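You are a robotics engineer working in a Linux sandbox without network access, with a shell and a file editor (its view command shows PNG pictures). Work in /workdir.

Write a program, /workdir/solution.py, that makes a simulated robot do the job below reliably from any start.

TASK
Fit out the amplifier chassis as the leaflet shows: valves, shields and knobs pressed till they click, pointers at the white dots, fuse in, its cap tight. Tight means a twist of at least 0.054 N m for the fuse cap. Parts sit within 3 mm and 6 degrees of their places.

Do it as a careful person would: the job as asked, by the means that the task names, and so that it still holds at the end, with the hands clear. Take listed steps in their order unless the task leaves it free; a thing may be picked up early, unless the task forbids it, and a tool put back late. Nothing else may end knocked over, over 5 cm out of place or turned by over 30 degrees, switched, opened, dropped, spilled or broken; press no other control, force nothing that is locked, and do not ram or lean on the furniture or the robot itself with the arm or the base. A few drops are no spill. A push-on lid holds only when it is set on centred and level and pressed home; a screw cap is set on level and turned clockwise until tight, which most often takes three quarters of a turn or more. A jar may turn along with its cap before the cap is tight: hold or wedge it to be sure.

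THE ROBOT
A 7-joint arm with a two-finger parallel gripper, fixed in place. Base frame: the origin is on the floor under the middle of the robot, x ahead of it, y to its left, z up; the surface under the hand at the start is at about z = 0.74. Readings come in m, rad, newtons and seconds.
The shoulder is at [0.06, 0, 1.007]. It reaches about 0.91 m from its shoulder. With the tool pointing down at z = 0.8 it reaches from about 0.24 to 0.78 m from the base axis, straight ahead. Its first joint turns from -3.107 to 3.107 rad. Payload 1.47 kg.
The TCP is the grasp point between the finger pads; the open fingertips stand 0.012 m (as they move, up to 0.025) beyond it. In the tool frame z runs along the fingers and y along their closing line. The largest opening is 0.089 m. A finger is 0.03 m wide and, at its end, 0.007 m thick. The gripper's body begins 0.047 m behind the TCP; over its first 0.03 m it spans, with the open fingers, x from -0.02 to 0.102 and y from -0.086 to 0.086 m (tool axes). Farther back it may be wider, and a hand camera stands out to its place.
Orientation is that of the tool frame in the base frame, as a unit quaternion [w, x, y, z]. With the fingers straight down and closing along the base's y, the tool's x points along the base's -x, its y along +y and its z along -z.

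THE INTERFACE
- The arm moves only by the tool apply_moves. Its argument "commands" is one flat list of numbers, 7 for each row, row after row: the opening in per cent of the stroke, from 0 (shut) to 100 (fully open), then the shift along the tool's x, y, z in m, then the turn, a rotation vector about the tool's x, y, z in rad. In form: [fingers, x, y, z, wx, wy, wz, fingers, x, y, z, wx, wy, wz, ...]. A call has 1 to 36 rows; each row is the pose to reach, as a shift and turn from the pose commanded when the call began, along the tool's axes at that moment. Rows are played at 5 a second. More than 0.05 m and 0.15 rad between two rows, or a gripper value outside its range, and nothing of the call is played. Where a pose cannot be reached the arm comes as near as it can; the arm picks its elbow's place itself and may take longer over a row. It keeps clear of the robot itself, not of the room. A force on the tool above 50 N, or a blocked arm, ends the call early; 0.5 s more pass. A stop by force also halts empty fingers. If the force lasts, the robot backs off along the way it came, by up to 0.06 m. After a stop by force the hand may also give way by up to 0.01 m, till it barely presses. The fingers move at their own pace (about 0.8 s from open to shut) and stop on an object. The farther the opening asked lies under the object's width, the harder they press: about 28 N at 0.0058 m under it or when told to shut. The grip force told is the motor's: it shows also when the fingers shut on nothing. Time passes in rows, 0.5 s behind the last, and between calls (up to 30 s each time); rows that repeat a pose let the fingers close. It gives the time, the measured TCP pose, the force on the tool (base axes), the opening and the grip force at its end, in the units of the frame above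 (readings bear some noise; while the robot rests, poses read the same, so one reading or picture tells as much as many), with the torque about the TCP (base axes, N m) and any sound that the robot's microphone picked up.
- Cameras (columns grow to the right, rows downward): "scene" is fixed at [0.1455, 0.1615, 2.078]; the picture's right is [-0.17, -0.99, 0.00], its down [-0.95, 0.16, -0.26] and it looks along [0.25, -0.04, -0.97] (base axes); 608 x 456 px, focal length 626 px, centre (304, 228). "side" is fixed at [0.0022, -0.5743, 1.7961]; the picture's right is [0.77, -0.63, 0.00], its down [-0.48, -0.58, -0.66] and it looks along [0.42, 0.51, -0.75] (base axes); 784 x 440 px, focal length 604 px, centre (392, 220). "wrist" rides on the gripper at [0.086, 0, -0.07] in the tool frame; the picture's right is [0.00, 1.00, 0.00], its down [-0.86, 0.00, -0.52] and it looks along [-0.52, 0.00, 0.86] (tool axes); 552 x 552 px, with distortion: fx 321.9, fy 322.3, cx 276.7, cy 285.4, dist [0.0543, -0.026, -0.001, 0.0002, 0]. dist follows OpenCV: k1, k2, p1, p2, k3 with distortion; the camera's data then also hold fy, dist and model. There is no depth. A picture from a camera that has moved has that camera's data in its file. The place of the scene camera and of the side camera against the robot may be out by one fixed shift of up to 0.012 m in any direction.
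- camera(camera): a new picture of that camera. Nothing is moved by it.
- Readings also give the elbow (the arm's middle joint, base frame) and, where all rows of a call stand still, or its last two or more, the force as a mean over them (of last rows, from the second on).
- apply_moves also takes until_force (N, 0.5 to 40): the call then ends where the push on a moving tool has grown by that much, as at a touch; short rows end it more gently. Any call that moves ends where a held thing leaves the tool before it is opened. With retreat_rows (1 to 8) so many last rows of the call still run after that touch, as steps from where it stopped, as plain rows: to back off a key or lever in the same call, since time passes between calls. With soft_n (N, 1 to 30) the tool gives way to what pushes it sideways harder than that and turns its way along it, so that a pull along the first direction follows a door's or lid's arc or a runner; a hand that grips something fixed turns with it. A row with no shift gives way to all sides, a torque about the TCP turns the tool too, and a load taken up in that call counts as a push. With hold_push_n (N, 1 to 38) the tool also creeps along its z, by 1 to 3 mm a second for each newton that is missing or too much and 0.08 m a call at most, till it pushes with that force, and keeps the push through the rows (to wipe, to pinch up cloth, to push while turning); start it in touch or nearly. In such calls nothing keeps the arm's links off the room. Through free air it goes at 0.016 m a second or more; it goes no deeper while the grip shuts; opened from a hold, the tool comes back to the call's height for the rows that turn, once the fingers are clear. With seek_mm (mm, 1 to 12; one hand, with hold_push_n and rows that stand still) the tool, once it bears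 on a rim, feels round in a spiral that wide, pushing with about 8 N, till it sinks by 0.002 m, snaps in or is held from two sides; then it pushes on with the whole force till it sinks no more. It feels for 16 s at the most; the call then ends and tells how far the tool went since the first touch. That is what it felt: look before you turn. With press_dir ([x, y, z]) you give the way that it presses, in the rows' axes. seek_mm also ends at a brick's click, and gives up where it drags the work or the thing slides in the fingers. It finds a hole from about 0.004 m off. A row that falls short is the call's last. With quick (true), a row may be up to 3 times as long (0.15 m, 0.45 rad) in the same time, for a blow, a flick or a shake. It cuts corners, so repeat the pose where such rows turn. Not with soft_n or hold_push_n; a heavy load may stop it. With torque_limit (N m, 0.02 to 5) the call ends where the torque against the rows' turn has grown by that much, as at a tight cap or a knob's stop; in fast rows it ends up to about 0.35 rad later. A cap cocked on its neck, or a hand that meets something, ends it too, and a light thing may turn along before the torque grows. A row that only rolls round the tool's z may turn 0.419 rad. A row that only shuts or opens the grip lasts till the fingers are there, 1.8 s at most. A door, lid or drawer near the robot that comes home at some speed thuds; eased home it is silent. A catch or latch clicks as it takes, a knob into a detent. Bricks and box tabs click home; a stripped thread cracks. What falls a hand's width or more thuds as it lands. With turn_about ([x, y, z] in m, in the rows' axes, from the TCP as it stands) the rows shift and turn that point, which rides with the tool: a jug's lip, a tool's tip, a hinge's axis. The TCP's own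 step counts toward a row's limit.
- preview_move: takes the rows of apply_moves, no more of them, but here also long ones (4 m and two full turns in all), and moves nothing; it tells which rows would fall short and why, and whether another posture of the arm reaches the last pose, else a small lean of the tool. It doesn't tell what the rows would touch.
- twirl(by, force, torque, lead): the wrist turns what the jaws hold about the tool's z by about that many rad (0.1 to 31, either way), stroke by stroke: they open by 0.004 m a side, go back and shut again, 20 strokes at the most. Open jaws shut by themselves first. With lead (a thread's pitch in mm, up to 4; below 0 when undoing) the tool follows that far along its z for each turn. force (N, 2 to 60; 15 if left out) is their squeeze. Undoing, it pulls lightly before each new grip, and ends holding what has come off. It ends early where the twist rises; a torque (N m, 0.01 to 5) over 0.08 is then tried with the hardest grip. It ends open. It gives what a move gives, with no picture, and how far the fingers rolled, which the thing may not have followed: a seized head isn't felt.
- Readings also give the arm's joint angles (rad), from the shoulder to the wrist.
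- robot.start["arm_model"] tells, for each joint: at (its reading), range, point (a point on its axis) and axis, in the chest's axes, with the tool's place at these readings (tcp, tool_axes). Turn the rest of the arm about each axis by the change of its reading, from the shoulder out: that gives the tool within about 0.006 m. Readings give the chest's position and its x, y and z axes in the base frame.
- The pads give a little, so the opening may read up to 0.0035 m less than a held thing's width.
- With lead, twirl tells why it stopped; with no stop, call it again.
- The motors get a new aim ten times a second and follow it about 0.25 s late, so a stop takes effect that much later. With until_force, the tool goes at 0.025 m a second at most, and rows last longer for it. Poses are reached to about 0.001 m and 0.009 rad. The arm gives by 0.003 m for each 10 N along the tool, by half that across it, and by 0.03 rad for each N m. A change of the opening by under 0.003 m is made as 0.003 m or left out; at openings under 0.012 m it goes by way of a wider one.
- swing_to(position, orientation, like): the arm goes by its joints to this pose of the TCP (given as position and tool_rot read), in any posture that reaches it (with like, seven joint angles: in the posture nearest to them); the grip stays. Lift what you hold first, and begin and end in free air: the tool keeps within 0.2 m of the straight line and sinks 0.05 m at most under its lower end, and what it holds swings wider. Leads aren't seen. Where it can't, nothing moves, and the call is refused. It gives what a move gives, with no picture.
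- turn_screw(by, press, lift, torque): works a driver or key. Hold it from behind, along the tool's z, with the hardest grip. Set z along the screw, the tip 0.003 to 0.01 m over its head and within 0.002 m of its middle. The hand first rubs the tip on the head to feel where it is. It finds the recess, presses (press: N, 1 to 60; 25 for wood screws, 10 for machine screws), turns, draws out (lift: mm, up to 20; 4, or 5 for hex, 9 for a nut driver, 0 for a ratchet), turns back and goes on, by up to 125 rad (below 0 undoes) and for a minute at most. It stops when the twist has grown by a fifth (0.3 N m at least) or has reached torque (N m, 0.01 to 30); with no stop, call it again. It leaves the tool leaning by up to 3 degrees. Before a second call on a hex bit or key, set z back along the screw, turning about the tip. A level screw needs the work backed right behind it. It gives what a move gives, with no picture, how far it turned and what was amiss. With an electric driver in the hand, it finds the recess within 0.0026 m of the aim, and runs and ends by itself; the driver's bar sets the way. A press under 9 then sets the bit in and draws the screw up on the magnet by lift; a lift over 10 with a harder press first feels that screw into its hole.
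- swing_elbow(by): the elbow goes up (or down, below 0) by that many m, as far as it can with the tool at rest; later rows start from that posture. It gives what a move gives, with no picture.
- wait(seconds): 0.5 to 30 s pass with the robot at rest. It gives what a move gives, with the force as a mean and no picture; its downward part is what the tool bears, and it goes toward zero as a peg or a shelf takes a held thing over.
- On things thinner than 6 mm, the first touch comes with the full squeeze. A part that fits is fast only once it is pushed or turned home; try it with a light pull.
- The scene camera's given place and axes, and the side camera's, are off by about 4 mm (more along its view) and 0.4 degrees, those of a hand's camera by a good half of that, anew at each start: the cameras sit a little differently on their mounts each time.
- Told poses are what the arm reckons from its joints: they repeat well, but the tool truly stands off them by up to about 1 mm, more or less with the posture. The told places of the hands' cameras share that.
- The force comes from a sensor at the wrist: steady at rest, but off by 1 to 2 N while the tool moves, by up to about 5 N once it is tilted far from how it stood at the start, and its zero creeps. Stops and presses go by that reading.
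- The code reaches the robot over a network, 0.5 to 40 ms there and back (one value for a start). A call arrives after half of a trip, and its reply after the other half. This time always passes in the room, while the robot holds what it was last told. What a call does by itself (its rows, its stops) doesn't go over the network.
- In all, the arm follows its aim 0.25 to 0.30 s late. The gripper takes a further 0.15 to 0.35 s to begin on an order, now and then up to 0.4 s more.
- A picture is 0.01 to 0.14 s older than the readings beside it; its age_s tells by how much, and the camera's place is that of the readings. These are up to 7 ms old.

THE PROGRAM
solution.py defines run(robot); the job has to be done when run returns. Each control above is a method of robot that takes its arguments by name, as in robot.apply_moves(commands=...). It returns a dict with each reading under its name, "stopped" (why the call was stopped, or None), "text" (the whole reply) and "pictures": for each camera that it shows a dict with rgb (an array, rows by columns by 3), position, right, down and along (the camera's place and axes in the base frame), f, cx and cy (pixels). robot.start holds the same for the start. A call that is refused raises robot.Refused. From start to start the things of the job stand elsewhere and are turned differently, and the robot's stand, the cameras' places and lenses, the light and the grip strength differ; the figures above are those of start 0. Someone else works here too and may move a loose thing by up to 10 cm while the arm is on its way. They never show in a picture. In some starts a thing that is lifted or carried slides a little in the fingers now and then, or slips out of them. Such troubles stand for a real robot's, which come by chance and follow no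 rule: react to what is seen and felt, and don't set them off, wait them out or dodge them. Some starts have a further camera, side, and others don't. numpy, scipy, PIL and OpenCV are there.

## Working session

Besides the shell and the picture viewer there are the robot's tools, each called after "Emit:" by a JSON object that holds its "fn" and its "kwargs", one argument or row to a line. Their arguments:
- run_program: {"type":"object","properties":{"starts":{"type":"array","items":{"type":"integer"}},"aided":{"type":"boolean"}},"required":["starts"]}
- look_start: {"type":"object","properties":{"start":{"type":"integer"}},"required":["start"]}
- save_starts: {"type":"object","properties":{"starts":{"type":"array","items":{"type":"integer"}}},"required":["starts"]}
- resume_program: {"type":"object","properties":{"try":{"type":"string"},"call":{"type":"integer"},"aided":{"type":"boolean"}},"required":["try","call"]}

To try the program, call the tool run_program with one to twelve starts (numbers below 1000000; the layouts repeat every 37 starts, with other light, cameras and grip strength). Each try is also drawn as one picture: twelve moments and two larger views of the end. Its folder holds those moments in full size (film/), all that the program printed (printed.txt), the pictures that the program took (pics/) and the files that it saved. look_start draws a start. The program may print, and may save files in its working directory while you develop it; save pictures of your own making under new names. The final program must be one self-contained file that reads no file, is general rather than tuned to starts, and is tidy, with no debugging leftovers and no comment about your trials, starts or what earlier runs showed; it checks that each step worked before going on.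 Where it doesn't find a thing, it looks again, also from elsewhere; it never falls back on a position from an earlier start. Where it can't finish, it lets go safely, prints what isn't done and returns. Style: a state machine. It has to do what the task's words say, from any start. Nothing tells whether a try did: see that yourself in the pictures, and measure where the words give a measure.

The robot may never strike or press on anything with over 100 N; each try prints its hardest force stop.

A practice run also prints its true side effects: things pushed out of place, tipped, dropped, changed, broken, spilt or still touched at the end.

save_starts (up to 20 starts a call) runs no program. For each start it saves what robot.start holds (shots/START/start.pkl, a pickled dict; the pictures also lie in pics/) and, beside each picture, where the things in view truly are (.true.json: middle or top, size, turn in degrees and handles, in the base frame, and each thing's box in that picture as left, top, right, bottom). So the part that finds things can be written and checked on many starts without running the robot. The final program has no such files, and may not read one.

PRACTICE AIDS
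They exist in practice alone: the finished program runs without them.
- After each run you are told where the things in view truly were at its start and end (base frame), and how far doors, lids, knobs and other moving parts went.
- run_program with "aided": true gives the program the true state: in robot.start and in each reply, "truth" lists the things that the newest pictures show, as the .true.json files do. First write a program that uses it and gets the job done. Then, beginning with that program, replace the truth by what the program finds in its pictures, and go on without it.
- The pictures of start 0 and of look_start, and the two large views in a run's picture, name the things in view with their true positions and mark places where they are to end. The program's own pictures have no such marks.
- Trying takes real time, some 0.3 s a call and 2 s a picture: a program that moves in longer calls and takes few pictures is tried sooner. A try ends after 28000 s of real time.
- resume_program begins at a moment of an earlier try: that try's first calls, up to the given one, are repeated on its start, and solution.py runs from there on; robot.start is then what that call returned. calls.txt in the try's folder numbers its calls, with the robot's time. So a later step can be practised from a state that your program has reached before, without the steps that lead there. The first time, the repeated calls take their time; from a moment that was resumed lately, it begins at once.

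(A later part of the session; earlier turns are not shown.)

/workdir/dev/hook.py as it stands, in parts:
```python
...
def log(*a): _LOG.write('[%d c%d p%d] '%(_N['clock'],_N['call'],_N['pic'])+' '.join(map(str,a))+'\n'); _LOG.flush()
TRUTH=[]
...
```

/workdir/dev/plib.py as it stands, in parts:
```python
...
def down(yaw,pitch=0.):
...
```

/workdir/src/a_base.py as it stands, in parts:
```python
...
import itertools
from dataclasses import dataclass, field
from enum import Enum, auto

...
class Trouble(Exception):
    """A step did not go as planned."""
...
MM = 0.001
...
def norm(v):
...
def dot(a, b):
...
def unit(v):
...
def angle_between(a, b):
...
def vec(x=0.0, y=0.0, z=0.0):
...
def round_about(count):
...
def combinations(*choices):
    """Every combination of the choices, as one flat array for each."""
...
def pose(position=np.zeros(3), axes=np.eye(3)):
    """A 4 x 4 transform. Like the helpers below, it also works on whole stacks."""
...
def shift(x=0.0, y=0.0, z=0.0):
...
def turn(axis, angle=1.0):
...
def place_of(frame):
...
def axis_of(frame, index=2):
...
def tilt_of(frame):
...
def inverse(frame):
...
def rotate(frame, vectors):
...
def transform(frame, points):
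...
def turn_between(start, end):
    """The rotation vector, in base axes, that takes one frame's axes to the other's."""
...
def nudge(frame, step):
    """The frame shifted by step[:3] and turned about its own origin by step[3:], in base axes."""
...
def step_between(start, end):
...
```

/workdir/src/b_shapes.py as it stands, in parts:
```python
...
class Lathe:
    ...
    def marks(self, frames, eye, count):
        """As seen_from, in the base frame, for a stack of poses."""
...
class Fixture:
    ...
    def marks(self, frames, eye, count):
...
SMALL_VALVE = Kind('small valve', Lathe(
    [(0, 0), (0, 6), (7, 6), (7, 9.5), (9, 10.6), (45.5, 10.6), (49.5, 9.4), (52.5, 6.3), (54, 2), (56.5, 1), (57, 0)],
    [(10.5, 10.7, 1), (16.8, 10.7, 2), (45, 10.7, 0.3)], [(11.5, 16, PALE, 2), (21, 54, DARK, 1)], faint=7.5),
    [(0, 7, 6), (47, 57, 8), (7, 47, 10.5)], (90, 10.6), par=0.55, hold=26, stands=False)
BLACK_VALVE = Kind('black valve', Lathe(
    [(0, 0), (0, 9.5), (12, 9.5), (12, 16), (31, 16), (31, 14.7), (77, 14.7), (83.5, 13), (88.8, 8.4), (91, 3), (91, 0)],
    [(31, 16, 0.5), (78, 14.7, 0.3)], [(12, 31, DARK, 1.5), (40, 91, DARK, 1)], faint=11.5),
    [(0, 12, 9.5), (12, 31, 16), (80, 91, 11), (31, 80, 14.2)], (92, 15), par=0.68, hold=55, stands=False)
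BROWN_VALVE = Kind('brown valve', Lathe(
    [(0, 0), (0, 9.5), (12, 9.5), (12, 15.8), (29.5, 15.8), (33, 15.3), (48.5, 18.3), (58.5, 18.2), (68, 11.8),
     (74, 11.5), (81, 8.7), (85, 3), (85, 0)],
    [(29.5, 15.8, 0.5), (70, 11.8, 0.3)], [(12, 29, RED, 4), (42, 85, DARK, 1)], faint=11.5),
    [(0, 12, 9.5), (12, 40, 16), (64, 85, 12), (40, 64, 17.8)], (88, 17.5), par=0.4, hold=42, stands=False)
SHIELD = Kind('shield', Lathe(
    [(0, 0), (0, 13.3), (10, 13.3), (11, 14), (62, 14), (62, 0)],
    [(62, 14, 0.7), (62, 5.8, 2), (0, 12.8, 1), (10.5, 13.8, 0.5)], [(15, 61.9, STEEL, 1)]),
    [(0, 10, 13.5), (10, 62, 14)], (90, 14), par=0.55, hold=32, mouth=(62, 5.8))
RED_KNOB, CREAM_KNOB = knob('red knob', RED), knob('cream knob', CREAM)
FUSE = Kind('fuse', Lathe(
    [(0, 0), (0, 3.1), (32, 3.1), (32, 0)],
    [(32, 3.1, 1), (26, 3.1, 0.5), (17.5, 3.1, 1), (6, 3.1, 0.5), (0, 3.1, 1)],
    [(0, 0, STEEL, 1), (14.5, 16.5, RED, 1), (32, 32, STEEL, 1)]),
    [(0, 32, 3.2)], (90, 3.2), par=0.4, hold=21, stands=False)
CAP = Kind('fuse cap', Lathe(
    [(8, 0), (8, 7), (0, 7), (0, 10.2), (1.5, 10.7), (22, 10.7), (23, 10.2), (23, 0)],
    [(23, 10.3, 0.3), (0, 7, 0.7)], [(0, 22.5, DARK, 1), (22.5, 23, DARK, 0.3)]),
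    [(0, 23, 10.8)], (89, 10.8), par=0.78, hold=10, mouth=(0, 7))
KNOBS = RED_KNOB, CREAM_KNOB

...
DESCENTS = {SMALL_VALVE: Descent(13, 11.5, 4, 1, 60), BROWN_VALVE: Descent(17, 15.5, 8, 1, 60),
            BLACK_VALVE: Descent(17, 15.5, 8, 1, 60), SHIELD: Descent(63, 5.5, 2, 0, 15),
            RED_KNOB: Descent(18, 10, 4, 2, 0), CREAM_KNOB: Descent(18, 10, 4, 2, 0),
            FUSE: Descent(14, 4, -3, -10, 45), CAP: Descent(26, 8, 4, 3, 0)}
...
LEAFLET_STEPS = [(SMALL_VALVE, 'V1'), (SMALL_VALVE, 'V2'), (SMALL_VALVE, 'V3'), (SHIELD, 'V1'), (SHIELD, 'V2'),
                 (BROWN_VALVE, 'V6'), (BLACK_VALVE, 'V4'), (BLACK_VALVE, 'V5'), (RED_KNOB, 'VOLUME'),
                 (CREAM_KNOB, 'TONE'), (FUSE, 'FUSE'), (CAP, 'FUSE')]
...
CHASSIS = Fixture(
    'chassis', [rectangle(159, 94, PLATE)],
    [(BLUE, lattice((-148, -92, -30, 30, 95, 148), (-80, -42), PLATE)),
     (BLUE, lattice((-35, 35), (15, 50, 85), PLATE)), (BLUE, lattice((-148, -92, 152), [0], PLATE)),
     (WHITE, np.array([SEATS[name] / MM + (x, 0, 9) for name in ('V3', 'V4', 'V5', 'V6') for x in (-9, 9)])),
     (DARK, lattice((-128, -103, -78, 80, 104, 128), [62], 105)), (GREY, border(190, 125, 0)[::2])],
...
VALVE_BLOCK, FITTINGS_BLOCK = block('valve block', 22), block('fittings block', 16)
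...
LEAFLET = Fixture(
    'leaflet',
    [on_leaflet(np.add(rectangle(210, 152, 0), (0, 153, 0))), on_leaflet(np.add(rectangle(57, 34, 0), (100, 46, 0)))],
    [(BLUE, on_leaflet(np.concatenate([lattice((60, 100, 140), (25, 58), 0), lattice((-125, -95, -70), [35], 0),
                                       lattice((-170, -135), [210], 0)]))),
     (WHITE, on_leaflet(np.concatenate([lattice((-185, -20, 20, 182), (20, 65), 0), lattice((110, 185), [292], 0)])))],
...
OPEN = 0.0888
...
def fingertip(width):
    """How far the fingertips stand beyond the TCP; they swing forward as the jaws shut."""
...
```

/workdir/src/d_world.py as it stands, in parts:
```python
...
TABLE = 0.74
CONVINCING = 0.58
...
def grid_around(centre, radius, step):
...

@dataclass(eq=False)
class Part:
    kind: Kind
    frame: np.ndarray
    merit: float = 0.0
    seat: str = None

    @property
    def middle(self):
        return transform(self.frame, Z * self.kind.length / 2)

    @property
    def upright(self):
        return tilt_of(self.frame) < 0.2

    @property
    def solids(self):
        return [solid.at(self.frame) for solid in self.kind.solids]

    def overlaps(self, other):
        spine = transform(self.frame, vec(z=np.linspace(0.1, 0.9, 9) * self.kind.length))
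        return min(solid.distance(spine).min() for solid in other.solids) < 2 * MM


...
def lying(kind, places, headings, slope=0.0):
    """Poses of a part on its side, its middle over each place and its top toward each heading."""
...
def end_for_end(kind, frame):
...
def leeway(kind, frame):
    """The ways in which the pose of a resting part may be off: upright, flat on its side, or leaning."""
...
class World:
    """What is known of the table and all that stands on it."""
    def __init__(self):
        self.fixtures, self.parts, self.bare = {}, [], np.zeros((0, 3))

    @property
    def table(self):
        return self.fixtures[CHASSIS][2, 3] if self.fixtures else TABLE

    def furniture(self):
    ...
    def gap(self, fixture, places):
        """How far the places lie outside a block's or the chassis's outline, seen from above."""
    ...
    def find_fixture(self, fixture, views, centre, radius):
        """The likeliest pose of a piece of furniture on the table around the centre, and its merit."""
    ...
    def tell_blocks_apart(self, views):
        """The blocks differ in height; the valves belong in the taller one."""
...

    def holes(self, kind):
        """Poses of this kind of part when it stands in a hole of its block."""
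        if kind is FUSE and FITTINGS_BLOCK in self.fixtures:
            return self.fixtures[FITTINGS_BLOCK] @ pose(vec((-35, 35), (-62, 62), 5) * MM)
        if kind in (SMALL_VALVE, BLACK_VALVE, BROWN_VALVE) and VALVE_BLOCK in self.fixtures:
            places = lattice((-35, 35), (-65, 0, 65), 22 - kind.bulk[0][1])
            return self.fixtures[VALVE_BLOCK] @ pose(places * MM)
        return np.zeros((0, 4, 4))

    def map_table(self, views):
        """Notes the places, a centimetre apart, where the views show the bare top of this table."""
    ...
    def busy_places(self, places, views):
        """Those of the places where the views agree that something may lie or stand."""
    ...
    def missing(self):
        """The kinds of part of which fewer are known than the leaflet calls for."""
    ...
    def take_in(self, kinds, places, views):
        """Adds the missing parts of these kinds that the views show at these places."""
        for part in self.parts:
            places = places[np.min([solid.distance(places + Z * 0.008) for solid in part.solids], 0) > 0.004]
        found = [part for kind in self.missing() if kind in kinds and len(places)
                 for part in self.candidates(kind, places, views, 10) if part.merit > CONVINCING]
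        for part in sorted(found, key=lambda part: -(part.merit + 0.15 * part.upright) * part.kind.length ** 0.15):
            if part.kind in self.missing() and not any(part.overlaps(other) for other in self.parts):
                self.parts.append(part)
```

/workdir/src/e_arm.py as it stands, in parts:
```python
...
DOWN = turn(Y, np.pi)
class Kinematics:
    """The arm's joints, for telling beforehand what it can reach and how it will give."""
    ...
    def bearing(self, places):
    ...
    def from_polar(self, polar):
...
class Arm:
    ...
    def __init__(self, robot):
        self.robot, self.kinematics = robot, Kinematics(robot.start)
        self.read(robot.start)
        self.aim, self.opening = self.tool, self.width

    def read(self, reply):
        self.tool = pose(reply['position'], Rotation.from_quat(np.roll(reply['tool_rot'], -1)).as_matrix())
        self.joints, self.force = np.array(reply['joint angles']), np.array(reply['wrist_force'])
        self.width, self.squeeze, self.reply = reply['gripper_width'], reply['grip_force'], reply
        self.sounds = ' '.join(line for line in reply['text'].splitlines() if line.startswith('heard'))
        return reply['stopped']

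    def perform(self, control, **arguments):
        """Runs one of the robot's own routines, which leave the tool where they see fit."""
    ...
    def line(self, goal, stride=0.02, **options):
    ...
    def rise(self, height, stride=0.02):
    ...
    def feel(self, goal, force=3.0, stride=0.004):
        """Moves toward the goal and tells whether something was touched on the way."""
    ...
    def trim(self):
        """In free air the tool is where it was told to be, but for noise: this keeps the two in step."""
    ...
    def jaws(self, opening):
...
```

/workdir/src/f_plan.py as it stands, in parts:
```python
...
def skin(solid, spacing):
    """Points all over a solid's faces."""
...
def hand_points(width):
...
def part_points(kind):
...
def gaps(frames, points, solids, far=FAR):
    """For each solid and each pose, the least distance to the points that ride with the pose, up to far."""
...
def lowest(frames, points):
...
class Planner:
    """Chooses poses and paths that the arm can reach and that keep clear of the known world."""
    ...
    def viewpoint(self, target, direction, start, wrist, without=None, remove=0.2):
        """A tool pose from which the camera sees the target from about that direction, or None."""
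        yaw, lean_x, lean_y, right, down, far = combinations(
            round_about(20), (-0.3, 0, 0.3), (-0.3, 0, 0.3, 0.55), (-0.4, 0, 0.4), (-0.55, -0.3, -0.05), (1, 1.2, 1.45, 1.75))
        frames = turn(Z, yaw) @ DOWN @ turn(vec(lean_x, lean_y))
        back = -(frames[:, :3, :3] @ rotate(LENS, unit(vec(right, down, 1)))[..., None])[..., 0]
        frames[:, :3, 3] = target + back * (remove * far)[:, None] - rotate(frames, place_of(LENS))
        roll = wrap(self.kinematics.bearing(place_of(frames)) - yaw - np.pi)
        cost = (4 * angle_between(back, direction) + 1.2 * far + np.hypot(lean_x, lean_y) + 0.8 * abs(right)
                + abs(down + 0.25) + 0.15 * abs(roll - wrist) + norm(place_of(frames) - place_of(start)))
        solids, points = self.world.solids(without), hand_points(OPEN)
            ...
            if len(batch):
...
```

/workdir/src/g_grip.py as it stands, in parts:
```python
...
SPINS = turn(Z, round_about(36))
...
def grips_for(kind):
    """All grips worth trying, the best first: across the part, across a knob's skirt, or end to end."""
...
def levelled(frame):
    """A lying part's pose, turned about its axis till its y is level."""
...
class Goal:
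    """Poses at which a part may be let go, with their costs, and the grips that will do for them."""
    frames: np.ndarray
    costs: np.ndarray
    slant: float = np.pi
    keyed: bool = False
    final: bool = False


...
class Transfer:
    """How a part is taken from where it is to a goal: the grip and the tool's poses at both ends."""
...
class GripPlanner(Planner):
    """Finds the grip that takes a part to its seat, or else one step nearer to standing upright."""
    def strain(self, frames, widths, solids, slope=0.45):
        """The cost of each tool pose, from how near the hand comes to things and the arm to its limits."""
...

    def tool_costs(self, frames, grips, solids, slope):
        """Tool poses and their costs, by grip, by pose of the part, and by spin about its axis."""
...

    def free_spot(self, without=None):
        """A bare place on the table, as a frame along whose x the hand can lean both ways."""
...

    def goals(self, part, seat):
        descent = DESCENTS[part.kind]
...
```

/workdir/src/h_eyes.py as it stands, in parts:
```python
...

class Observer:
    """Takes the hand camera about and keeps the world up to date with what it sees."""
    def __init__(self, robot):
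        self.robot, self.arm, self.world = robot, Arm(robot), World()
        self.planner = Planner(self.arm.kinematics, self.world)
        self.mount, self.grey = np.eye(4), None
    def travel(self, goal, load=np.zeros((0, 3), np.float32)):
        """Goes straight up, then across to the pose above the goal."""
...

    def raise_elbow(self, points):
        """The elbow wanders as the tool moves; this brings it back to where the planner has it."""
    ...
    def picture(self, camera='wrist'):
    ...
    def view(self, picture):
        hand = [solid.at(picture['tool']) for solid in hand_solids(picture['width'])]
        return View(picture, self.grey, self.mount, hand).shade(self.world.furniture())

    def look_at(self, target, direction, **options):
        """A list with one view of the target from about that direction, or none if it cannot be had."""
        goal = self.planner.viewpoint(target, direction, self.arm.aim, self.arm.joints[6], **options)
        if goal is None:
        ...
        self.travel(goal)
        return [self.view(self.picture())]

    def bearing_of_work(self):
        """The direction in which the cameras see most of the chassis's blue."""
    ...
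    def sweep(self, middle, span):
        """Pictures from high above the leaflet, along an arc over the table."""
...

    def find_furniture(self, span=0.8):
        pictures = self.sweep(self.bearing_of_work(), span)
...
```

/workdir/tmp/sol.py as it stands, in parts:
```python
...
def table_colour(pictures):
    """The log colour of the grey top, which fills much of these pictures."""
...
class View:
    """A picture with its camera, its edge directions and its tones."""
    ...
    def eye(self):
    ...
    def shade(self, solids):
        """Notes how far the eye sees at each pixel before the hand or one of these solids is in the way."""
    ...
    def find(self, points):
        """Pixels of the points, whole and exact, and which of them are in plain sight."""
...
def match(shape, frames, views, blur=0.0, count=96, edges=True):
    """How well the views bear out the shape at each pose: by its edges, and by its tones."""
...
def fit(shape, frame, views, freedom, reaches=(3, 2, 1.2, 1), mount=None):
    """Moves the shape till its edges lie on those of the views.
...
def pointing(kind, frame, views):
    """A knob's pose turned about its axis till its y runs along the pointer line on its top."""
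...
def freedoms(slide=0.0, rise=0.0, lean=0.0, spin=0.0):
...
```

```bash
cd /workdir && python - <<'E'
s=open('src/g_grip.py').read()
a=s.index("    def tool_costs");b=s.index("    def free_spot")
s=s[:a]+'''    def tool_costs(self, frames, grips, solids, slope=0.45):
        """Tool poses and their costs, by grip, by pose of the part, and by spin about its axis."""
        tools = frames[:, None] @ SPINS @ inverse(np.array([grip.frame for grip in grips]))[:, None, None]
        costs = self.strain(tools.reshape(-1, 4, 4), (grips[0].width, grips[0].gape), solids, slope)
        return tools, costs.reshape(tools.shape[:3])

    def completed(self, grip, picks, pick_costs, goal, solids):
        """The best transfer to a goal that begins with one of these picks."""
        puts, costs = (column[0] for column in self.tool_costs(goal.frames, [grip], solids, 0.21))
        costs += grip.cost + goal.costs[:, None] + (pick_costs if goal.keyed else pick_costs.min())
        where, spin = np.unravel_index(costs.argmin(), costs.shape)
        return Transfer(grip, picks[spin if goal.keyed else pick_costs.argmin()], puts[where, spin], goal, costs.min())

    def transfer(self, part, seat):
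        """The cheapest transfer that brings the part on toward its seat, or None."""
        solids, best = self.world.solids(part), Transfer(None, None, None, None, np.inf)
        for goal in [self.seat_goal(part, seat)] + self.resting_goals(part, beyond=part.stage):
            queue = [grip for grip in grips_for(part.kind) if grip.slant < goal.slant + 0.01]
            while queue and queue[0].cost + goal.costs.min() < best.cost:
                grips = [grip for grip in queue[:24] if grip.width == queue[0].width]
                queue = [grip for grip in queue[:24] if grip.width != queue[0].width] + queue[24:]
                picks, pick_costs = self.tool_costs(levelled(part.frame)[None], grips, solids)
                for grip, pick, pick_cost in zip(grips, picks[:, 0], pick_costs[:, 0]):
                    if grip.cost + pick_cost.min() + goal.costs.min() < best.cost - 0.05:
                        best = min(best, self.completed(grip, pick, pick_cost, goal, solids), key=lambda plan: plan.cost)
        return best if best.grip else None

    def way_to_let_go(self, part, grip):
        """The transfer that sets a part down as it is held, or None."""
        plans = [self.completed(grip, [None], np.zeros(1), goal, self.world.solids(part))
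                 for goal in self.resting_goals(part, beyond=Stage.LOOSE)]
        return min((plan for plan in plans if plan.cost < np.inf), key=lambda plan: plan.cost, default=None)

'''+s[b:]
a=s.index("    def goals(")
s=s[:a]+'''    def seat_goal(self, part, seat):
        descent = DESCENTS[part.kind]
        return Goal(Stage.SET_IN, self.world.seat(seat, descent.lowest)[None], np.zeros(1), np.radians(descent.slant),
                    keyed=part.kind in KNOBS)

    def resting_goals(self, part, beyond):
        """Standing and lying at a free spot, as far as those are beyond the given stage."""
        spot, drops = self.free_spot(part), np.array([0, 2, 4, 6])
        stand = Goal(Stage.STOOD_UP, shift(z=drops * MM) @ spot, 3 + 0.1 * drops ** 2, np.radians(60))
        lie = Goal(Stage.LAID_OUT, spot @ lying(part.kind, vec(z=drops[:2] * MM), np.array([0, np.pi])),
                   7 + 0.3 * drops[:2].repeat(2))
        return [goal for goal in [stand] * part.kind.stands + [lie] if goal.stage > beyond]

    def widest(self, tool, grip, part):
        """The opening to come and go with: wider than the grip needs, where there is room."""
        widths = np.minimum(grip.gape + np.array([12, 8, 4, 0]) * MM, OPEN)
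        rooms = [gaps(tool[None], hand_points(width), self.world.solids(part), 5 * MM) for width in widths]
        return next(width for width, room in zip(widths, rooms) if (room > rooms[-1] - 0.3 * MM).all())

    def upright_hand(self, frame, width, part):
        """Poses of the hand pointing down with its fingertips at the frame, by spin, and their costs."""
        tools = frame @ SPINS @ DOWN @ shift(z=-fingertip(width))
        return tools, self.strain(tools, [width + 0.008 * (width > 0)], self.world.solids(part))

    def shove(self, part):
        """Two poses between which shut fingertips on a hemmed-in part drag it to where it can be gripped."""
        solids, frame = self.world.solids(part), levelled(part.frame)
        across = axis_of(frame, 1)
        along = np.cross(across, Z)
        moves = np.array([a * along + b * across for a in (-50, -25, 0, 25, 50) for b in (-18, -9, 0, 9, 18) if a or b]) * MM
        grips = [grip for grip in grips_for(part.kind) if abs(grip.slant - tilt_of(frame)) < 0.3]
        grips = [grip for grip in grips if grip.width == grips[0].width][:120:4]
        costs = self.tool_costs(pose(moves) @ frame, grips, solids)[1].min((0, 2)) + 60 * abs(moves @ along)
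        top = vec(*part.middle[:2], -lowest(DOWN @ frame, skin(part.kind.solids[-1], MM)))
        side, lean = combinations((-1, 1), (-0.4, -0.2, 0, 0.2, 0.4))
        tools = (pose(top) @ turn(Z, np.arctan2(side * across[1], side * across[0])) @ DOWN @ turn(X, lean)
                 @ shift(z=-fingertip(0)))
        for move in moves[np.argsort(costs)][:np.isfinite(costs).sum()]:
            rooms = gaps(pose(np.linspace(0, move, 6) + Z * 3 * MM) @ frame, part_points(part.kind), solids, MM)
            rolled = across * (move @ across)
            ways = pose(np.linspace(-rolled / 2, move + rolled / 2, 3))[:, None] @ tools
            strains = self.strain(ways.reshape(-1, 4, 4), [0], solids).reshape(3, -1).sum(0)
            if (rooms > rooms[:, :1] - MM).all() and strains.min() < np.inf:
                return ways[::2, strains.argmin()]
        raise Trouble(f'no way to get at the {part.kind.name}')


'''
s=s.replace('''    frames: np.ndarray
    costs: np.ndarray
    slant: float = np.pi
    keyed: bool = False
    final: bool = False
''','''    stage: Stage
    frames: np.ndarray
    costs: np.ndarray
    slant: float = np.pi
    keyed: bool = False
''').replace("    final: bool\n","    goal: Goal\n")
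open('src/g_grip.py','w').write(s)

s=open('src/d_world.py').read()
s=s.replace('''@dataclass(eq=False)
class Part:''','''class Stage(IntEnum):
    """How far a part has been brought."""
    LOOSE = auto()
    LAID_OUT = auto()
    STOOD_UP = auto()
    SET_IN = auto()
    HOME = auto()


@dataclass(eq=False)
class Part:''').replace("    seat: str = None\n","    stage: Stage = Stage.LOOSE\n")
s=s.replace('''    def holes(self, kind):''','''    def move_chassis(self, frame):
        change, self.fixtures[CHASSIS] = frame @ inverse(self.fixtures.get(CHASSIS, frame)), frame
        for part in self.parts:
            if part.stage >= Stage.SET_IN:
                part.frame = change @ part.frame

    def holes(self, kind):''')
s=s.replace('''        self.fixtures, self.parts, self.bare = {}, [], np.zeros((0, 3))

    @property
    def table(self):
        return self.fixtures[CHASSIS][2, 3] if self.fixtures else TABLE
''','''        self.fixtures, self.parts, self.table, self.bare = {}, [], TABLE, np.zeros((0, 3))
''')
open('src/d_world.py','w').write(s)
s=open('src/a_base.py').read().replace("from enum import Enum, auto","from enum import Enum, IntEnum, auto").replace("dataclass, field","dataclass, replace");open('src/a_base.py','w').write(s)

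s=open('src/e_arm.py').read()
s=s.replace("        self.sounds = ' '.join(line for line in reply['text'].splitlines() if line.startswith('heard'))","        self.sounds += ''.join(line for line in reply['text'].splitlines() if line.startswith('heard'))")
s=s.replace("self.robot, self.kinematics = robot, Kinematics(robot.start)","self.robot, self.kinematics, self.sounds = robot, Kinematics(robot.start), ''")
open('src/e_arm.py','w').write(s)

s=open('src/f_plan.py').read()
s=s.replace("(-0.4, 0, 0.4), (-0.55, -0.3, -0.05), (1, 1.2, 1.45, 1.75))","(-0.3, 0, 0.3), (-0.45, -0.25, -0.05), (1, 1.15, 1.3, 1.5, 1.75))")
s=s.replace("cost = (4 * angle_between(back, direction) + 1.2 * far + np.hypot(lean_x, lean_y) + 0.8 * abs(right)\n                + abs(down + 0.25)","cost = (4 * angle_between(back, direction) + 2 * far + 0.6 * np.hypot(lean_x, lean_y) + abs(right)\n                + 2 * abs(down + 0.2)")
open('src/f_plan.py','w').write(s)

s=open('src/h_eyes.py').read()
s=s.replace("self.planner = Planner(","self.planner = GripPlanner(")
s=s.replace('''    def raise_elbow''','''    def approach(self, goal, **options):
        self.travel(goal, **options)
        if self.arm.feel(goal, GUARD, 0.02):
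            raise Trouble('the hand met something on its way down')
        self.arm.trim()

    def raise_elbow''').replace("class Observer:","GUARD = 5.0\n\n\nclass Observer:")
s=s.replace('''    def look_at(self, target, direction, **options):''','''    def glance(self, without=None):
        return self.view(self.picture()).shade(self.world.solids(without))

    def look_at(self, target, direction, without=None, remove=0.2):''').replace("self.arm.joints[6], **options)","self.arm.joints[6], without, remove)").replace("        return [self.view(self.picture())]","        return [self.glance(without)]")
s=s.replace("self.mount, hand).shade(self.world.furniture())","self.mount, hand)")
a=s.index("    def find_furniture")
s=s[:a]+'''    def find_furniture(self, span):
        pictures = self.sweep(self.bearing_of_work(), span)
        self.grey = table_colour(pictures)
        views, world = [self.view(picture) for picture in pictures], World()
        scene = self.picture('scene')
        scene = View(scene, table_colour([scene]))
        centre = vec(*views[len(views) // 2].eye[:2], TABLE)
        for fixture in (CHASSIS, FITTINGS_BLOCK, VALVE_BLOCK, LEAFLET):
            sources = [view.shade(world.furniture()) for view in views + [scene] * (fixture is LEAFLET)]
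            frame, merit = world.find_fixture(fixture, sources, centre, 0.5)
            if merit < 0.45:
                raise Trouble(f'the {fixture.name} was not found')
            world.fixtures[fixture], centre = frame, place_of(world.fixtures.get(CHASSIS, frame))
        world.tell_blocks_apart(views)
        self.world.move_chassis(world.fixtures[CHASSIS])
        self.world.fixtures = world.fixtures
        return views

    def views_of_chassis(self):
        frame = self.world.fixtures[CHASSIS]
        return [view for x, lean in ((-0.06, (-0.6, -0.3)), (0, (0, -0.8)), (0.06, (0.6, -0.3)), (0, (0, 0.5)), (0, (0, 0)))
                for view in self.look_at(transform(frame, vec(x, -0.02, 0.06)), rotate(frame, vec(*lean, 1)))]

    def views_of_block(self, block):
        frame = self.world.fixtures[block]
        offsets = rotate(frame, vec((85, 90, 85, -85, -90, -85), (-115, 0, 115, 115, 0, -115)) * MM)
        return self.views_around(place_of(frame), offsets)

    def views_around(self, centre, offsets):
        return [view for offset in offsets for view in
                self.look_at(self.world.ground(centre + offset) + Z * 0.012, Z + 0.3 * unit(offset), remove=0.23)]

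    def survey(self, span):
        """Finds the furniture and all loose parts anew; the first time, it also calibrates the hand camera."""
        world, first = self.world, not len(self.world.bare)
        views = self.find_furniture(span)
        world.parts = [part for part in world.parts if part.stage >= Stage.SET_IN]
        close = {VALVE_BLOCK: self.views_of_block(VALVE_BLOCK), CHASSIS: self.views_of_chassis(),
                 FITTINGS_BLOCK: self.views_of_block(FITTINGS_BLOCK)}
        views = [view.shade(world.solids()) for view in sum(close.values(), views)]
        world.move_chassis(fit(CHASSIS, world.fixtures[CHASSIS], views, freedoms(0.01, 0.001, 0, 0.1),
                               (8, 6, 4, 3, 2, 1.2, 1, 1), self.mount if first else None)[0])
        world.table = world.fixtures[CHASSIS][2, 3]
        for fixture in (VALVE_BLOCK, FITTINGS_BLOCK, LEAFLET):
            frame = shift(z=world.table - TABLE) @ world.fixtures[fixture]
            world.fixtures[fixture] = fit(fixture, frame, views, freedoms(0.005, spin=0.03), (6, 4, 2, 1))[0]
        world.map_table([view.shade(world.solids()) for view in views])
        for block, kinds in ((VALVE_BLOCK, VALVES), (FITTINGS_BLOCK, set(DESCENTS) - set(VALVES))):
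            places = world.ground(grid_around(place_of(world.fixtures[block]), 0.25, 0.004))
            world.take_in(kinds, places[(world.gap(block, places) < 0.12) & (world.gap(CHASSIS, places) > 0)], close[block])

    def search(self, centre):
        """Looks for the missing parts around a place."""
        around = round_about(4) + self.arm.kinematics.bearing(centre) + np.pi / 4
        views = self.views_around(centre, 0.06 * vec(np.cos(around), np.sin(around)))
        self.world.take_in(DESCENTS, self.world.ground(grid_around(centre, 0.15, 0.004)), views)

    def comb(self, start):
        """Searches all the table within reach, from the start outward, till no part is missing."""
        places = np.concatenate([self.world.bare, place_of(np.array(list(self.world.fixtures.values())))])
        places = places[norm((places - self.arm.kinematics.shoulder)[:, :2]) < 0.75]
        while len(places) and self.world.missing():
            centre = places[norm(places - start).argmin()]
            places = places[norm(places - centre) > 0.2]
            self.search(centre)

    def inspect(self, part):
        """Looks closely at a part and corrects its pose. Returns the views, or none if it is not there."""
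        kind, way = part.kind, axis_of(part.frame) * (1, 1, 0)
        if norm(way) < 0.5:
            way = 0.3 * np.cross(Z, unit(part.middle * (1, 1, 0)))
        way = way * (1.0 if kind.mouth else 0.5) * np.sign(way @ (place_of(self.arm.tool) - part.middle))
        views = [view for side in (way, -way) for view in self.look_at(part.middle, Z + side, part, 0.17)]
        seen = settle(kind, part.frame, views)
        if kind.mouth:
            seen.frame = max(seen.frame, end_for_end(kind, seen.frame), key=lambda f: mouth_contrast(kind, f, views))
        if seen.merit < CONVINCING:
            return []
        part.frame = pointing(kind, seen.frame, views) if kind in KNOBS and seen.upright else seen.frame
        return views


'''
open('src/h_eyes.py','w').write(s)
s=open('src/d_world.py').read()
s=s.replace('''        for part in self.parts:
            places = places[np.min(''','''        places = self.busy_places(places, views)
        for part in self.parts:
            places = places[np.min(''')
open('src/d_world.py','w').write(s)
s=open('src/b_shapes.py').read().replace("KNOBS = RED_KNOB, CREAM_KNOB","VALVES, KNOBS = (SMALL_VALVE, BLACK_VALVE, BROWN_VALVE), (RED_KNOB, CREAM_KNOB)");open('src/b_shapes.py','w').write(s)
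s=open('src/d_world.py').read().replace("kind in (SMALL_VALVE, BLACK_VALVE, BROWN_VALVE)","kind in VALVES");open('src/d_world.py','w').write(s)
E
cat > src/i_job.py <<'E'
# ------------------------------------------------------------------------------------- the job

ATTEMPTS = 8
HOPS = np.concatenate([[np.zeros(3)]] + [radius * MM * vec(np.cos(round_about(count)), np.sin(round_about(count)))
                                         for radius, count in ((1.1, 6), (2.2, 10))])


class State(Enum):
    SURVEY = auto()
    CHOOSE = auto()
    INSPECT = auto()
    SEARCH = auto()
    SHOVE = auto()
    PICK = auto()
    SET_DOWN = auto()
    INSERT = auto()
    ALIGN = auto()
    PRESS = auto()
    SCREW = auto()
    RECOVER = auto()
    WITHDRAW = auto()
    DONE = auto()


def backed_off(tool, height):
    """The tool pose raised by that much, in the plane of its pads."""
    closing = axis_of(tool, 1)
    up = Z - closing * closing[2]
    return pose(up * height / up[2]) @ tool


class Job:
    """The state machine. Each state is the method of its name, which returns the next state."""

    def __init__(self, robot):
        self.robot, self.eyes = robot, Observer(robot)
        self.arm, self.world, self.planner = self.eyes.arm, self.eyes.world, self.eyes.planner
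        self.steps, self.troubles = list(LEAFLET_STEPS), 0
        self.part = self.plan = self.grip = None
        self.views = []

    @property
    def kind(self):
        return self.steps[0][0]

    @property
    def seat(self):
        return self.steps[0][1]

    def run(self):
        state = State.SURVEY
        while state is not State.DONE:
            try:
                state = getattr(self, state.name.lower())()
            except (Trouble, self.robot.Refused) as trouble:
                print(f'{state.name.lower()}: {trouble}')
                self.troubles += 1
                state = State.RECOVER if self.troubles < ATTEMPTS + 4 else State.DONE
        for kind, seat in self.steps:
            print(f'Not done: the {kind.name} at {seat}.')

    def survey(self):
        self.eyes.survey(span=0.8 + 0.3 * (self.troubles % 3))
        self.eyes.comb(place_of(self.world.fixtures[CHASSIS]))
        return State.CHOOSE

    def choose(self):
        """Takes up the leaflet's next step, with the part for it that is farthest on."""
        if not self.steps:
            return State.WITHDRAW
        parts = [part for part in self.world.parts if part.kind is self.kind and part.stage < Stage.HOME]
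        if not parts:
            self.part = None
            raise Trouble(f'no {self.kind.name} was found')
        self.part = max(parts, key=lambda part: (part.stage, part.upright, -norm(part.middle)))
        return State.INSPECT

    def inspect(self):
        """Makes sure of the part's pose and plans its next move."""
        self.views = self.eyes.inspect(self.part)
        if not self.views:
            return State.SEARCH
        self.plan = self.planner.transfer(self.part, self.seat)
        return State.PICK if self.plan else State.SHOVE

    def search(self):
        print(f'The {self.kind.name} is not where it was; looking for it.')
        self.troubles += 1
        self.world.parts.remove(self.part)
        self.eyes.search(self.part.middle)
        if self.troubles >= ATTEMPTS:
            return State.WITHDRAW
        return State.SURVEY if self.kind in self.world.missing() else State.CHOOSE

    def shove(self):
        """Drags a part that is too closely hemmed in to be gripped out into the open."""
        arm, (start, end) = self.arm, self.planner.shove(self.part)
        arm.opening = 0
        self.eyes.approach(shift(z=0.01) @ start)
        if not arm.feel(shift(z=-0.006) @ start, 2.5, 0.002):
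            raise Trouble(f'the fingers did not meet the {self.kind.name}')
        arm.line(end @ inverse(start) @ arm.aim, 0.003, hold_push_n=3)
        arm.aim = arm.tool
        arm.rise(0.008, 0.002)
        return State.SEARCH

    def pick(self):
        arm, part, grip = self.arm, self.part, self.plan.grip
        arm.opening = self.planner.widest(self.plan.pick, grip, part)
        height = self.way_out(self.plan.pick) + 0.012
        self.eyes.approach(backed_off(self.plan.pick, height))
        tool = self.last_look() @ self.plan.pick
        for goal, stride in ((backed_off(tool, height - 0.016), 0.02), (tool, 0.004)):
            if arm.feel(goal, 4, stride):
                if arm.tool[2, 3] > tool[2, 3] + 2.5 * MM:
                    raise Trouble(f'the fingers met something on their way to the {self.kind.name}')
                arm.rise(MM)
        arm.jaws(grip.width - 0.007)
        off = step_between(grip.frame, inverse(arm.tool) @ tool @ grip.frame)
        self.grip = replace(grip, frame=nudge(grip.frame, off * (1, 0, 1, 0, 1, 0)))
        self.check_width()
        arm.line(backed_off(arm.aim, 0.03), 0.006)
        self.check_hold(self.eyes.glance(part))
        return State.INSERT if self.plan.goal.stage is Stage.SET_IN else State.SET_DOWN

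    def last_look(self):
        """Checks from just above that the part is still there, and returns the last correction to its pose."""
        part, view = self.part, self.eyes.glance(self.part)
        if view.find(self.kind.shape.marks(part.frame[None], view.eye, 48)[0])[2].mean() < 0.6:
            return np.eye(4)
        seen = settle(self.kind, part.frame, [view])
        if seen.merit < 0.6 * CONVINCING or norm(seen.middle - part.middle) > 4 * MM:
            raise Trouble(f'the {self.kind.name} is not where it was seen')
        before = part.frame
        part.frame = fit(self.kind.shape, before, self.views + [view], leeway(self.kind, before) / 2, (2, 1.2, 1))[0]
        return part.frame @ inverse(before)

    def way_out(self, tool):
        """How far the tool must rise from this pose for the fingertips to be clear of the part."""
        top = -lowest(DOWN @ self.part.frame, part_points(self.kind))
        return top + 0.01 - lowest(tool, hand_points(0.02)[hand_points(0.02)[:, 2] > 0])

    def check_width(self):
        if abs(self.arm.width - self.grip.width + MM) > 3.5 * MM:
            raise Trouble(f'the {self.kind.name} is not held as it should be')

    def check_hold(self, view):
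        self.check_width()

    def carry(self, tool):
        self.eyes.approach(tool, load=transform(self.grip.frame, part_points(self.kind)))

    def let_go(self, stage):
        arm, part = self.arm, self.part
        part.frame, part.stage = arm.tool @ self.grip.frame, stage
        arm.jaws(self.planner.widest(arm.tool, self.grip, part))
        self.grip = None
        arm.line(backed_off(arm.aim, self.way_out(arm.aim) + 0.012), 0.008)

    def set_down(self):
        """Stands or lays the part on the free spot, to take it again in a better way."""
        arm, part = self.arm, self.part
        tool = self.plan.put @ self.plan.grip.frame @ inverse(self.grip.frame)
        self.carry(shift(z=0.012) @ tool)
        self.check_width()
        if not arm.feel(shift(z=-0.01) @ tool, 2.5, 0.0015):
            raise Trouble('the table was not met')
        self.let_go(self.plan.goal.stage)
        heading = np.arctan2(part.frame[1, 2], part.frame[0, 2])
        ground = self.world.ground(part.middle)
        part.frame = pose(ground) if part.upright else lying(self.kind, ground[None], heading)[0]
        return State.INSPECT

    def insert(self):
        """Lowers the part into its seat, hopping about a little if it meets the rim."""
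        arm, world, descent = self.arm, self.world, DESCENTS[self.kind]
        spin = inverse(self.plan.goal.frames[0]) @ self.plan.put @ self.plan.grip.frame

        def tool_at(height):
            return world.seat(self.seat, height) @ spin @ inverse(self.grip.frame)

        self.carry(tool_at(descent.clear + 20))
        view = self.eyes.glance(self.part)
        self.check_hold(view)
        self.check_chassis(view.shade(world.solids(self.part) + Part(self.kind, arm.tool @ self.grip.frame).solids))
        arm.sounds, height = '', descent.clear
        for hop in HOPS:
            arm.feel(pose(hop) @ tool_at(height + 4), GUARD)
            arm.feel(pose(hop) @ tool_at(descent.lowest), 5 if self.kind is CAP else 3, 0.003)
            height = self.height_of(arm.tool @ self.grip.frame)
            if height < descent.entered:
                self.let_go(Stage.SET_IN)
                return State.SCREW if self.kind is CAP else State.ALIGN if self.kind in KNOBS else State.PRESS
        raise Trouble(f'the {self.kind.name} would not go in at {self.seat}')

    def height_of(self, frame):
        return (frame[2, 3] - self.world.seat(self.seat)[2, 3]) / MM

    def check_chassis(self, view):
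        """Corrects the chassis's pose by a close view of it."""
        before = self.world.fixtures[CHASSIS]
        frame = fit(CHASSIS, before, [view], freedoms(0.001, 0.0003, 0, 0.005), (4, 2, 1.2, 1))[0]
        if match(CHASSIS, frame[None], [view])[0][0] < 0.05:
            raise Trouble('the chassis is not where it was')
        self.world.move_chassis(frame)

    def align(self):
        """Turns a knob that sits loose on its shaft till it points at its white dot."""
        arm, part = self.arm, self.part
        width = self.plan.grip.width
        for _ in range(5):
            view, seat = self.eyes.glance(part), self.world.seat(self.seat, DESCENTS[self.kind].home + 1)
            part.frame = pointing(self.kind, settle(self.kind, seat, [view]).frame, [view])
            error = turn_between(part.frame, seat)[2]
            if abs(error) < np.radians(2):
                return State.PRESS
            above = arm.aim
            arm.feel(pose(place_of(seat) + Z * ((self.kind.hold + 2) * MM + fingertip(width)), above[:3, :3]))
            gape = arm.opening
            arm.jaws(width - 0.004)
            arm.line(arm.aim @ turn(Z, -error))
            arm.jaws(gape)
            arm.line(above @ turn(Z, -error), 0.008)
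        raise Trouble(f'the {self.kind.name} would not point at its dot')

    def touch_top(self):
        """Sets the shut fingertips on the part in its seat, and tells how many millimetres it is from home."""
        arm, home = self.arm, DESCENTS[self.kind].home + self.kind.length / MM
        tools, costs = self.planner.upright_hand(self.world.seat(self.seat, home), 0, self.part)
        tool = tools[np.argmin(costs + 0.3 * norm(turn_between(arm.aim, tools)))]
        if norm(turn_between(arm.aim, tool)) > 0.1:
            self.eyes.approach(shift(z=0.025) @ tool)
        arm.jaws(0)
        if arm.feel(shift(z=0.018) @ tool, GUARD) or not arm.feel(shift(z=-0.006) @ tool, 2.5, 0.002):
            raise Trouble(f'the {self.kind.name} does not sit in its seat')
        return tool

    def press(self):
        """Presses straight down on the part, harder and harder, till it clicks. The fuse only has to be right down."""
        arm, home = self.arm, self.touch_top()
        give = arm.kinematics.give(arm.joints) @ -Z

        def is_home():
            return arm.tool[2, 3] < home[2, 3] + 2.5 * MM and ('snap' in arm.sounds or self.kind is FUSE)

        for force in (6, 9) if self.kind is FUSE else (6, 9, 12, 16, 20, 25, 30, 35, 40, 45, 49, 52):
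            if not is_home():
                arm.line(pose(give * force + Z * (arm.tool[2, 3] - home[2, 3])) @ home, 0.003)
        done = is_home()
        arm.line(shift(z=arm.tool[2, 3] - home[2, 3]) @ home, 0.005)
        arm.rise(0.012)
        if not done:
            raise Trouble(f'the {self.kind.name} did not go home')
        return self.next_step()

    def screw(self):
        """Screws the cap down in strokes short enough for the hand to keep clear of the valves."""
        arm, width = self.arm, self.plan.grip.width
        tools, costs = self.planner.upright_hand(self.world.seat(self.seat, DESCENTS[CAP].home + 13), width, self.part)
        free = np.tile(costs < costs.min() + 1.5, 2)[::-1]
        runs = [np.argmin(np.append(free[k:k + 13], False)) for k in range(len(tools))]
        start, stroke = tools[::-1][np.argmax(runs)], max(max(runs) - 1, 2) * 2 * np.pi / len(tools)
        arm.opening = width + 0.008
        self.eyes.approach(start)
        for _ in range(int(22 / stroke)):
            stopped = arm.perform('twirl', by=stroke, force=20, torque=0.1, lead=1.5)
            arm.opening = arm.width
            if stopped:
                break
            arm.line(start)
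        arm.rise(0.035, 0.008)
        if not stopped or 'torque asked' not in stopped:
            raise Trouble('the fuse cap did not get tight')
        home = self.touch_top()
        proud = arm.tool[2, 3] - home[2, 3]
        arm.rise(0.012)
        if proud > 2 * MM:
            raise Trouble('the fuse cap jammed before it was down')
        return self.next_step()

    def next_step(self):
        self.part.frame, self.part.stage = self.world.seat(self.seat, DESCENTS[self.kind].home), Stage.HOME
        print(f'Done: the {self.kind.name} at {self.seat}.')
        self.steps, self.part, self.troubles = self.steps[1:], None, 0
        return State.CHOOSE

    def recover(self):
        """Frees the hand safely, and looks again: at the part first, at everything if troubles go on."""
        arm = self.arm
        if self.grip and arm.width > 0.004:
            self.plan = self.planner.way_to_let_go(self.part, self.grip) or replace(self.plan, put=self.plan.pick)
            self.set_down()
        self.grip = None
        if self.troubles >= ATTEMPTS:
            return State.WITHDRAW
        return State.INSPECT if self.part and self.troubles % 3 else State.SURVEY

    def withdraw(self):
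        kinematics = self.arm.kinematics
        self.eyes.travel(kinematics.from_polar([kinematics.bearing(place_of(self.arm.tool)), 0.4, TABLE + 0.3, 0, 0, 0]))
        return State.DONE


def run(robot):
    Job(robot).run()
E
cat > dev/q2.py <<'E'

# ---- dev: job logging
_KN={SMALL_VALVE:'small valve',BLACK_VALVE:'black output valve',BROWN_VALVE:'brown rectifier valve',SHIELD:'valve shield',RED_KNOB:'red knob',CREAM_KNOB:'cream knob',FUSE:'amplifier fuse',CAP:'fuse cap'}
def _vs(kind,frame):
    T=[t for t in TRUTH if t['name']==_KN[kind]];m=Part(kind,frame).middle
    if not T: return 'at %s t%.0f'%(m*1000,np.degrees(tilt_of(frame)))
    t=min(T,key=lambda t:norm(m-t['centre']));return 'true-est %s tilt %s/%.0f yaw %s/%.1f'%((t['centre']-m)*1000,t['tilt'],np.degrees(tilt_of(frame)),t['yaw'],np.degrees(np.arctan2(frame[1,0],frame[0,0])))
_print=print
def print(*a):
    log('PRINT',*a)
    if not str(a[0]).startswith('Done'): _print(*[str(x)[:110] for x in a])
def _snap(j,name):
    w=j.world
    _pk.dump(dict(fix={f.name:x for f,x in w.fixtures.items()},table=w.table,bare=w.bare,parts=[(p.kind.name,p.frame,int(p.stage),p is j.part) for p in w.parts],mount=j.eyes.mount,grey=j.eyes.grey,grip=j.grip and (j.grip.frame,j.grip.width),step=12-len(j.steps)),open('w%03d_%s.pkl'%(_N['pic'],name),'wb'))
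def _wrap(name):
    f=getattr(Job,name)
    def g(self,*a):
        t=_t.process_time()
        try: r=f(self,*a)
        finally: _snap(self,name)
        s=''
        if name in('inspect','last_look','align','set_down') and self.part: s=_vs(self.part.kind,self.part.frame)
        if name=='inspect' and r is State.PICK: p=self.plan;s+=' -> %s lean %.0f slant %.0f w %.0f cost %.1f'%(p.goal.stage.name,np.degrees(np.pi-tilt_of(p.pick)),np.degrees(p.grip.slant),p.grip.width*1000,p.cost)
        if name=='check_hold': s='w %.1f '%(self.arm.width*1000)+_vs(self.kind,self.arm.tool@self.grip.frame)
        if name=='check_chassis':
            F=self.world.fixtures[CHASSIS];s='%s %.2f m%.2f'%(place_of(F)*1000,np.degrees(np.arctan2(F[1,0],F[0,0])),match(CHASSIS,F[None],list(a))[0][0])
        if name=='survey': s='table %.1f '%(self.world.table*1000)+' '.join('%s%.0f'%(p.kind.name[:3],p.merit*100) for p in self.world.parts)
        if name=='choose' and self.steps: s='======== %s %s'%(self.kind.name,self.seat)
        log(name,s,'(%.0fs)'%(_t.process_time()-t));return r
    setattr(Job,name,g)
for _n in [s.name.lower() for s in State if s is not State.DONE]+['last_look','check_hold','check_chassis']: _wrap(_n)
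_mc=mouth_contrast
def mouth_contrast(*a):
    r=_mc(*a);log('  mouth %.2f'%r);return r
_se=settle
def settle(kind,frame,views):
    r=_se(kind,frame,views)
    if _tb.extract_stack(limit=2)[0].name!='candidates': log('  settle n%d %.2f moved %s'%(len(views),r.merit,(r.middle-Part(kind,frame).middle)*1000))
    return r
def run(robot):
    j=Job(robot)
    try:
        j.run()
        j.eyes.look_at(transform(j.world.fixtures[CHASSIS],vec(0,-.02,.13)),rotate(j.world.fixtures[CHASSIS],vec(0,-.4,1)))
    except Exception: log(_tb.format_exc());_print('CRASH')
    log('END steps left',len(j.steps));_print('steps left',len(j.steps),'t',_N['clock'])
E
./build.sh dev/hook.py dev/q2.py; python -c "
import os;os.chdir('tmp');import sys;sys.path.insert(0,'..');import solution"; rm -rf __pycache__
```

```text
(no output)
```

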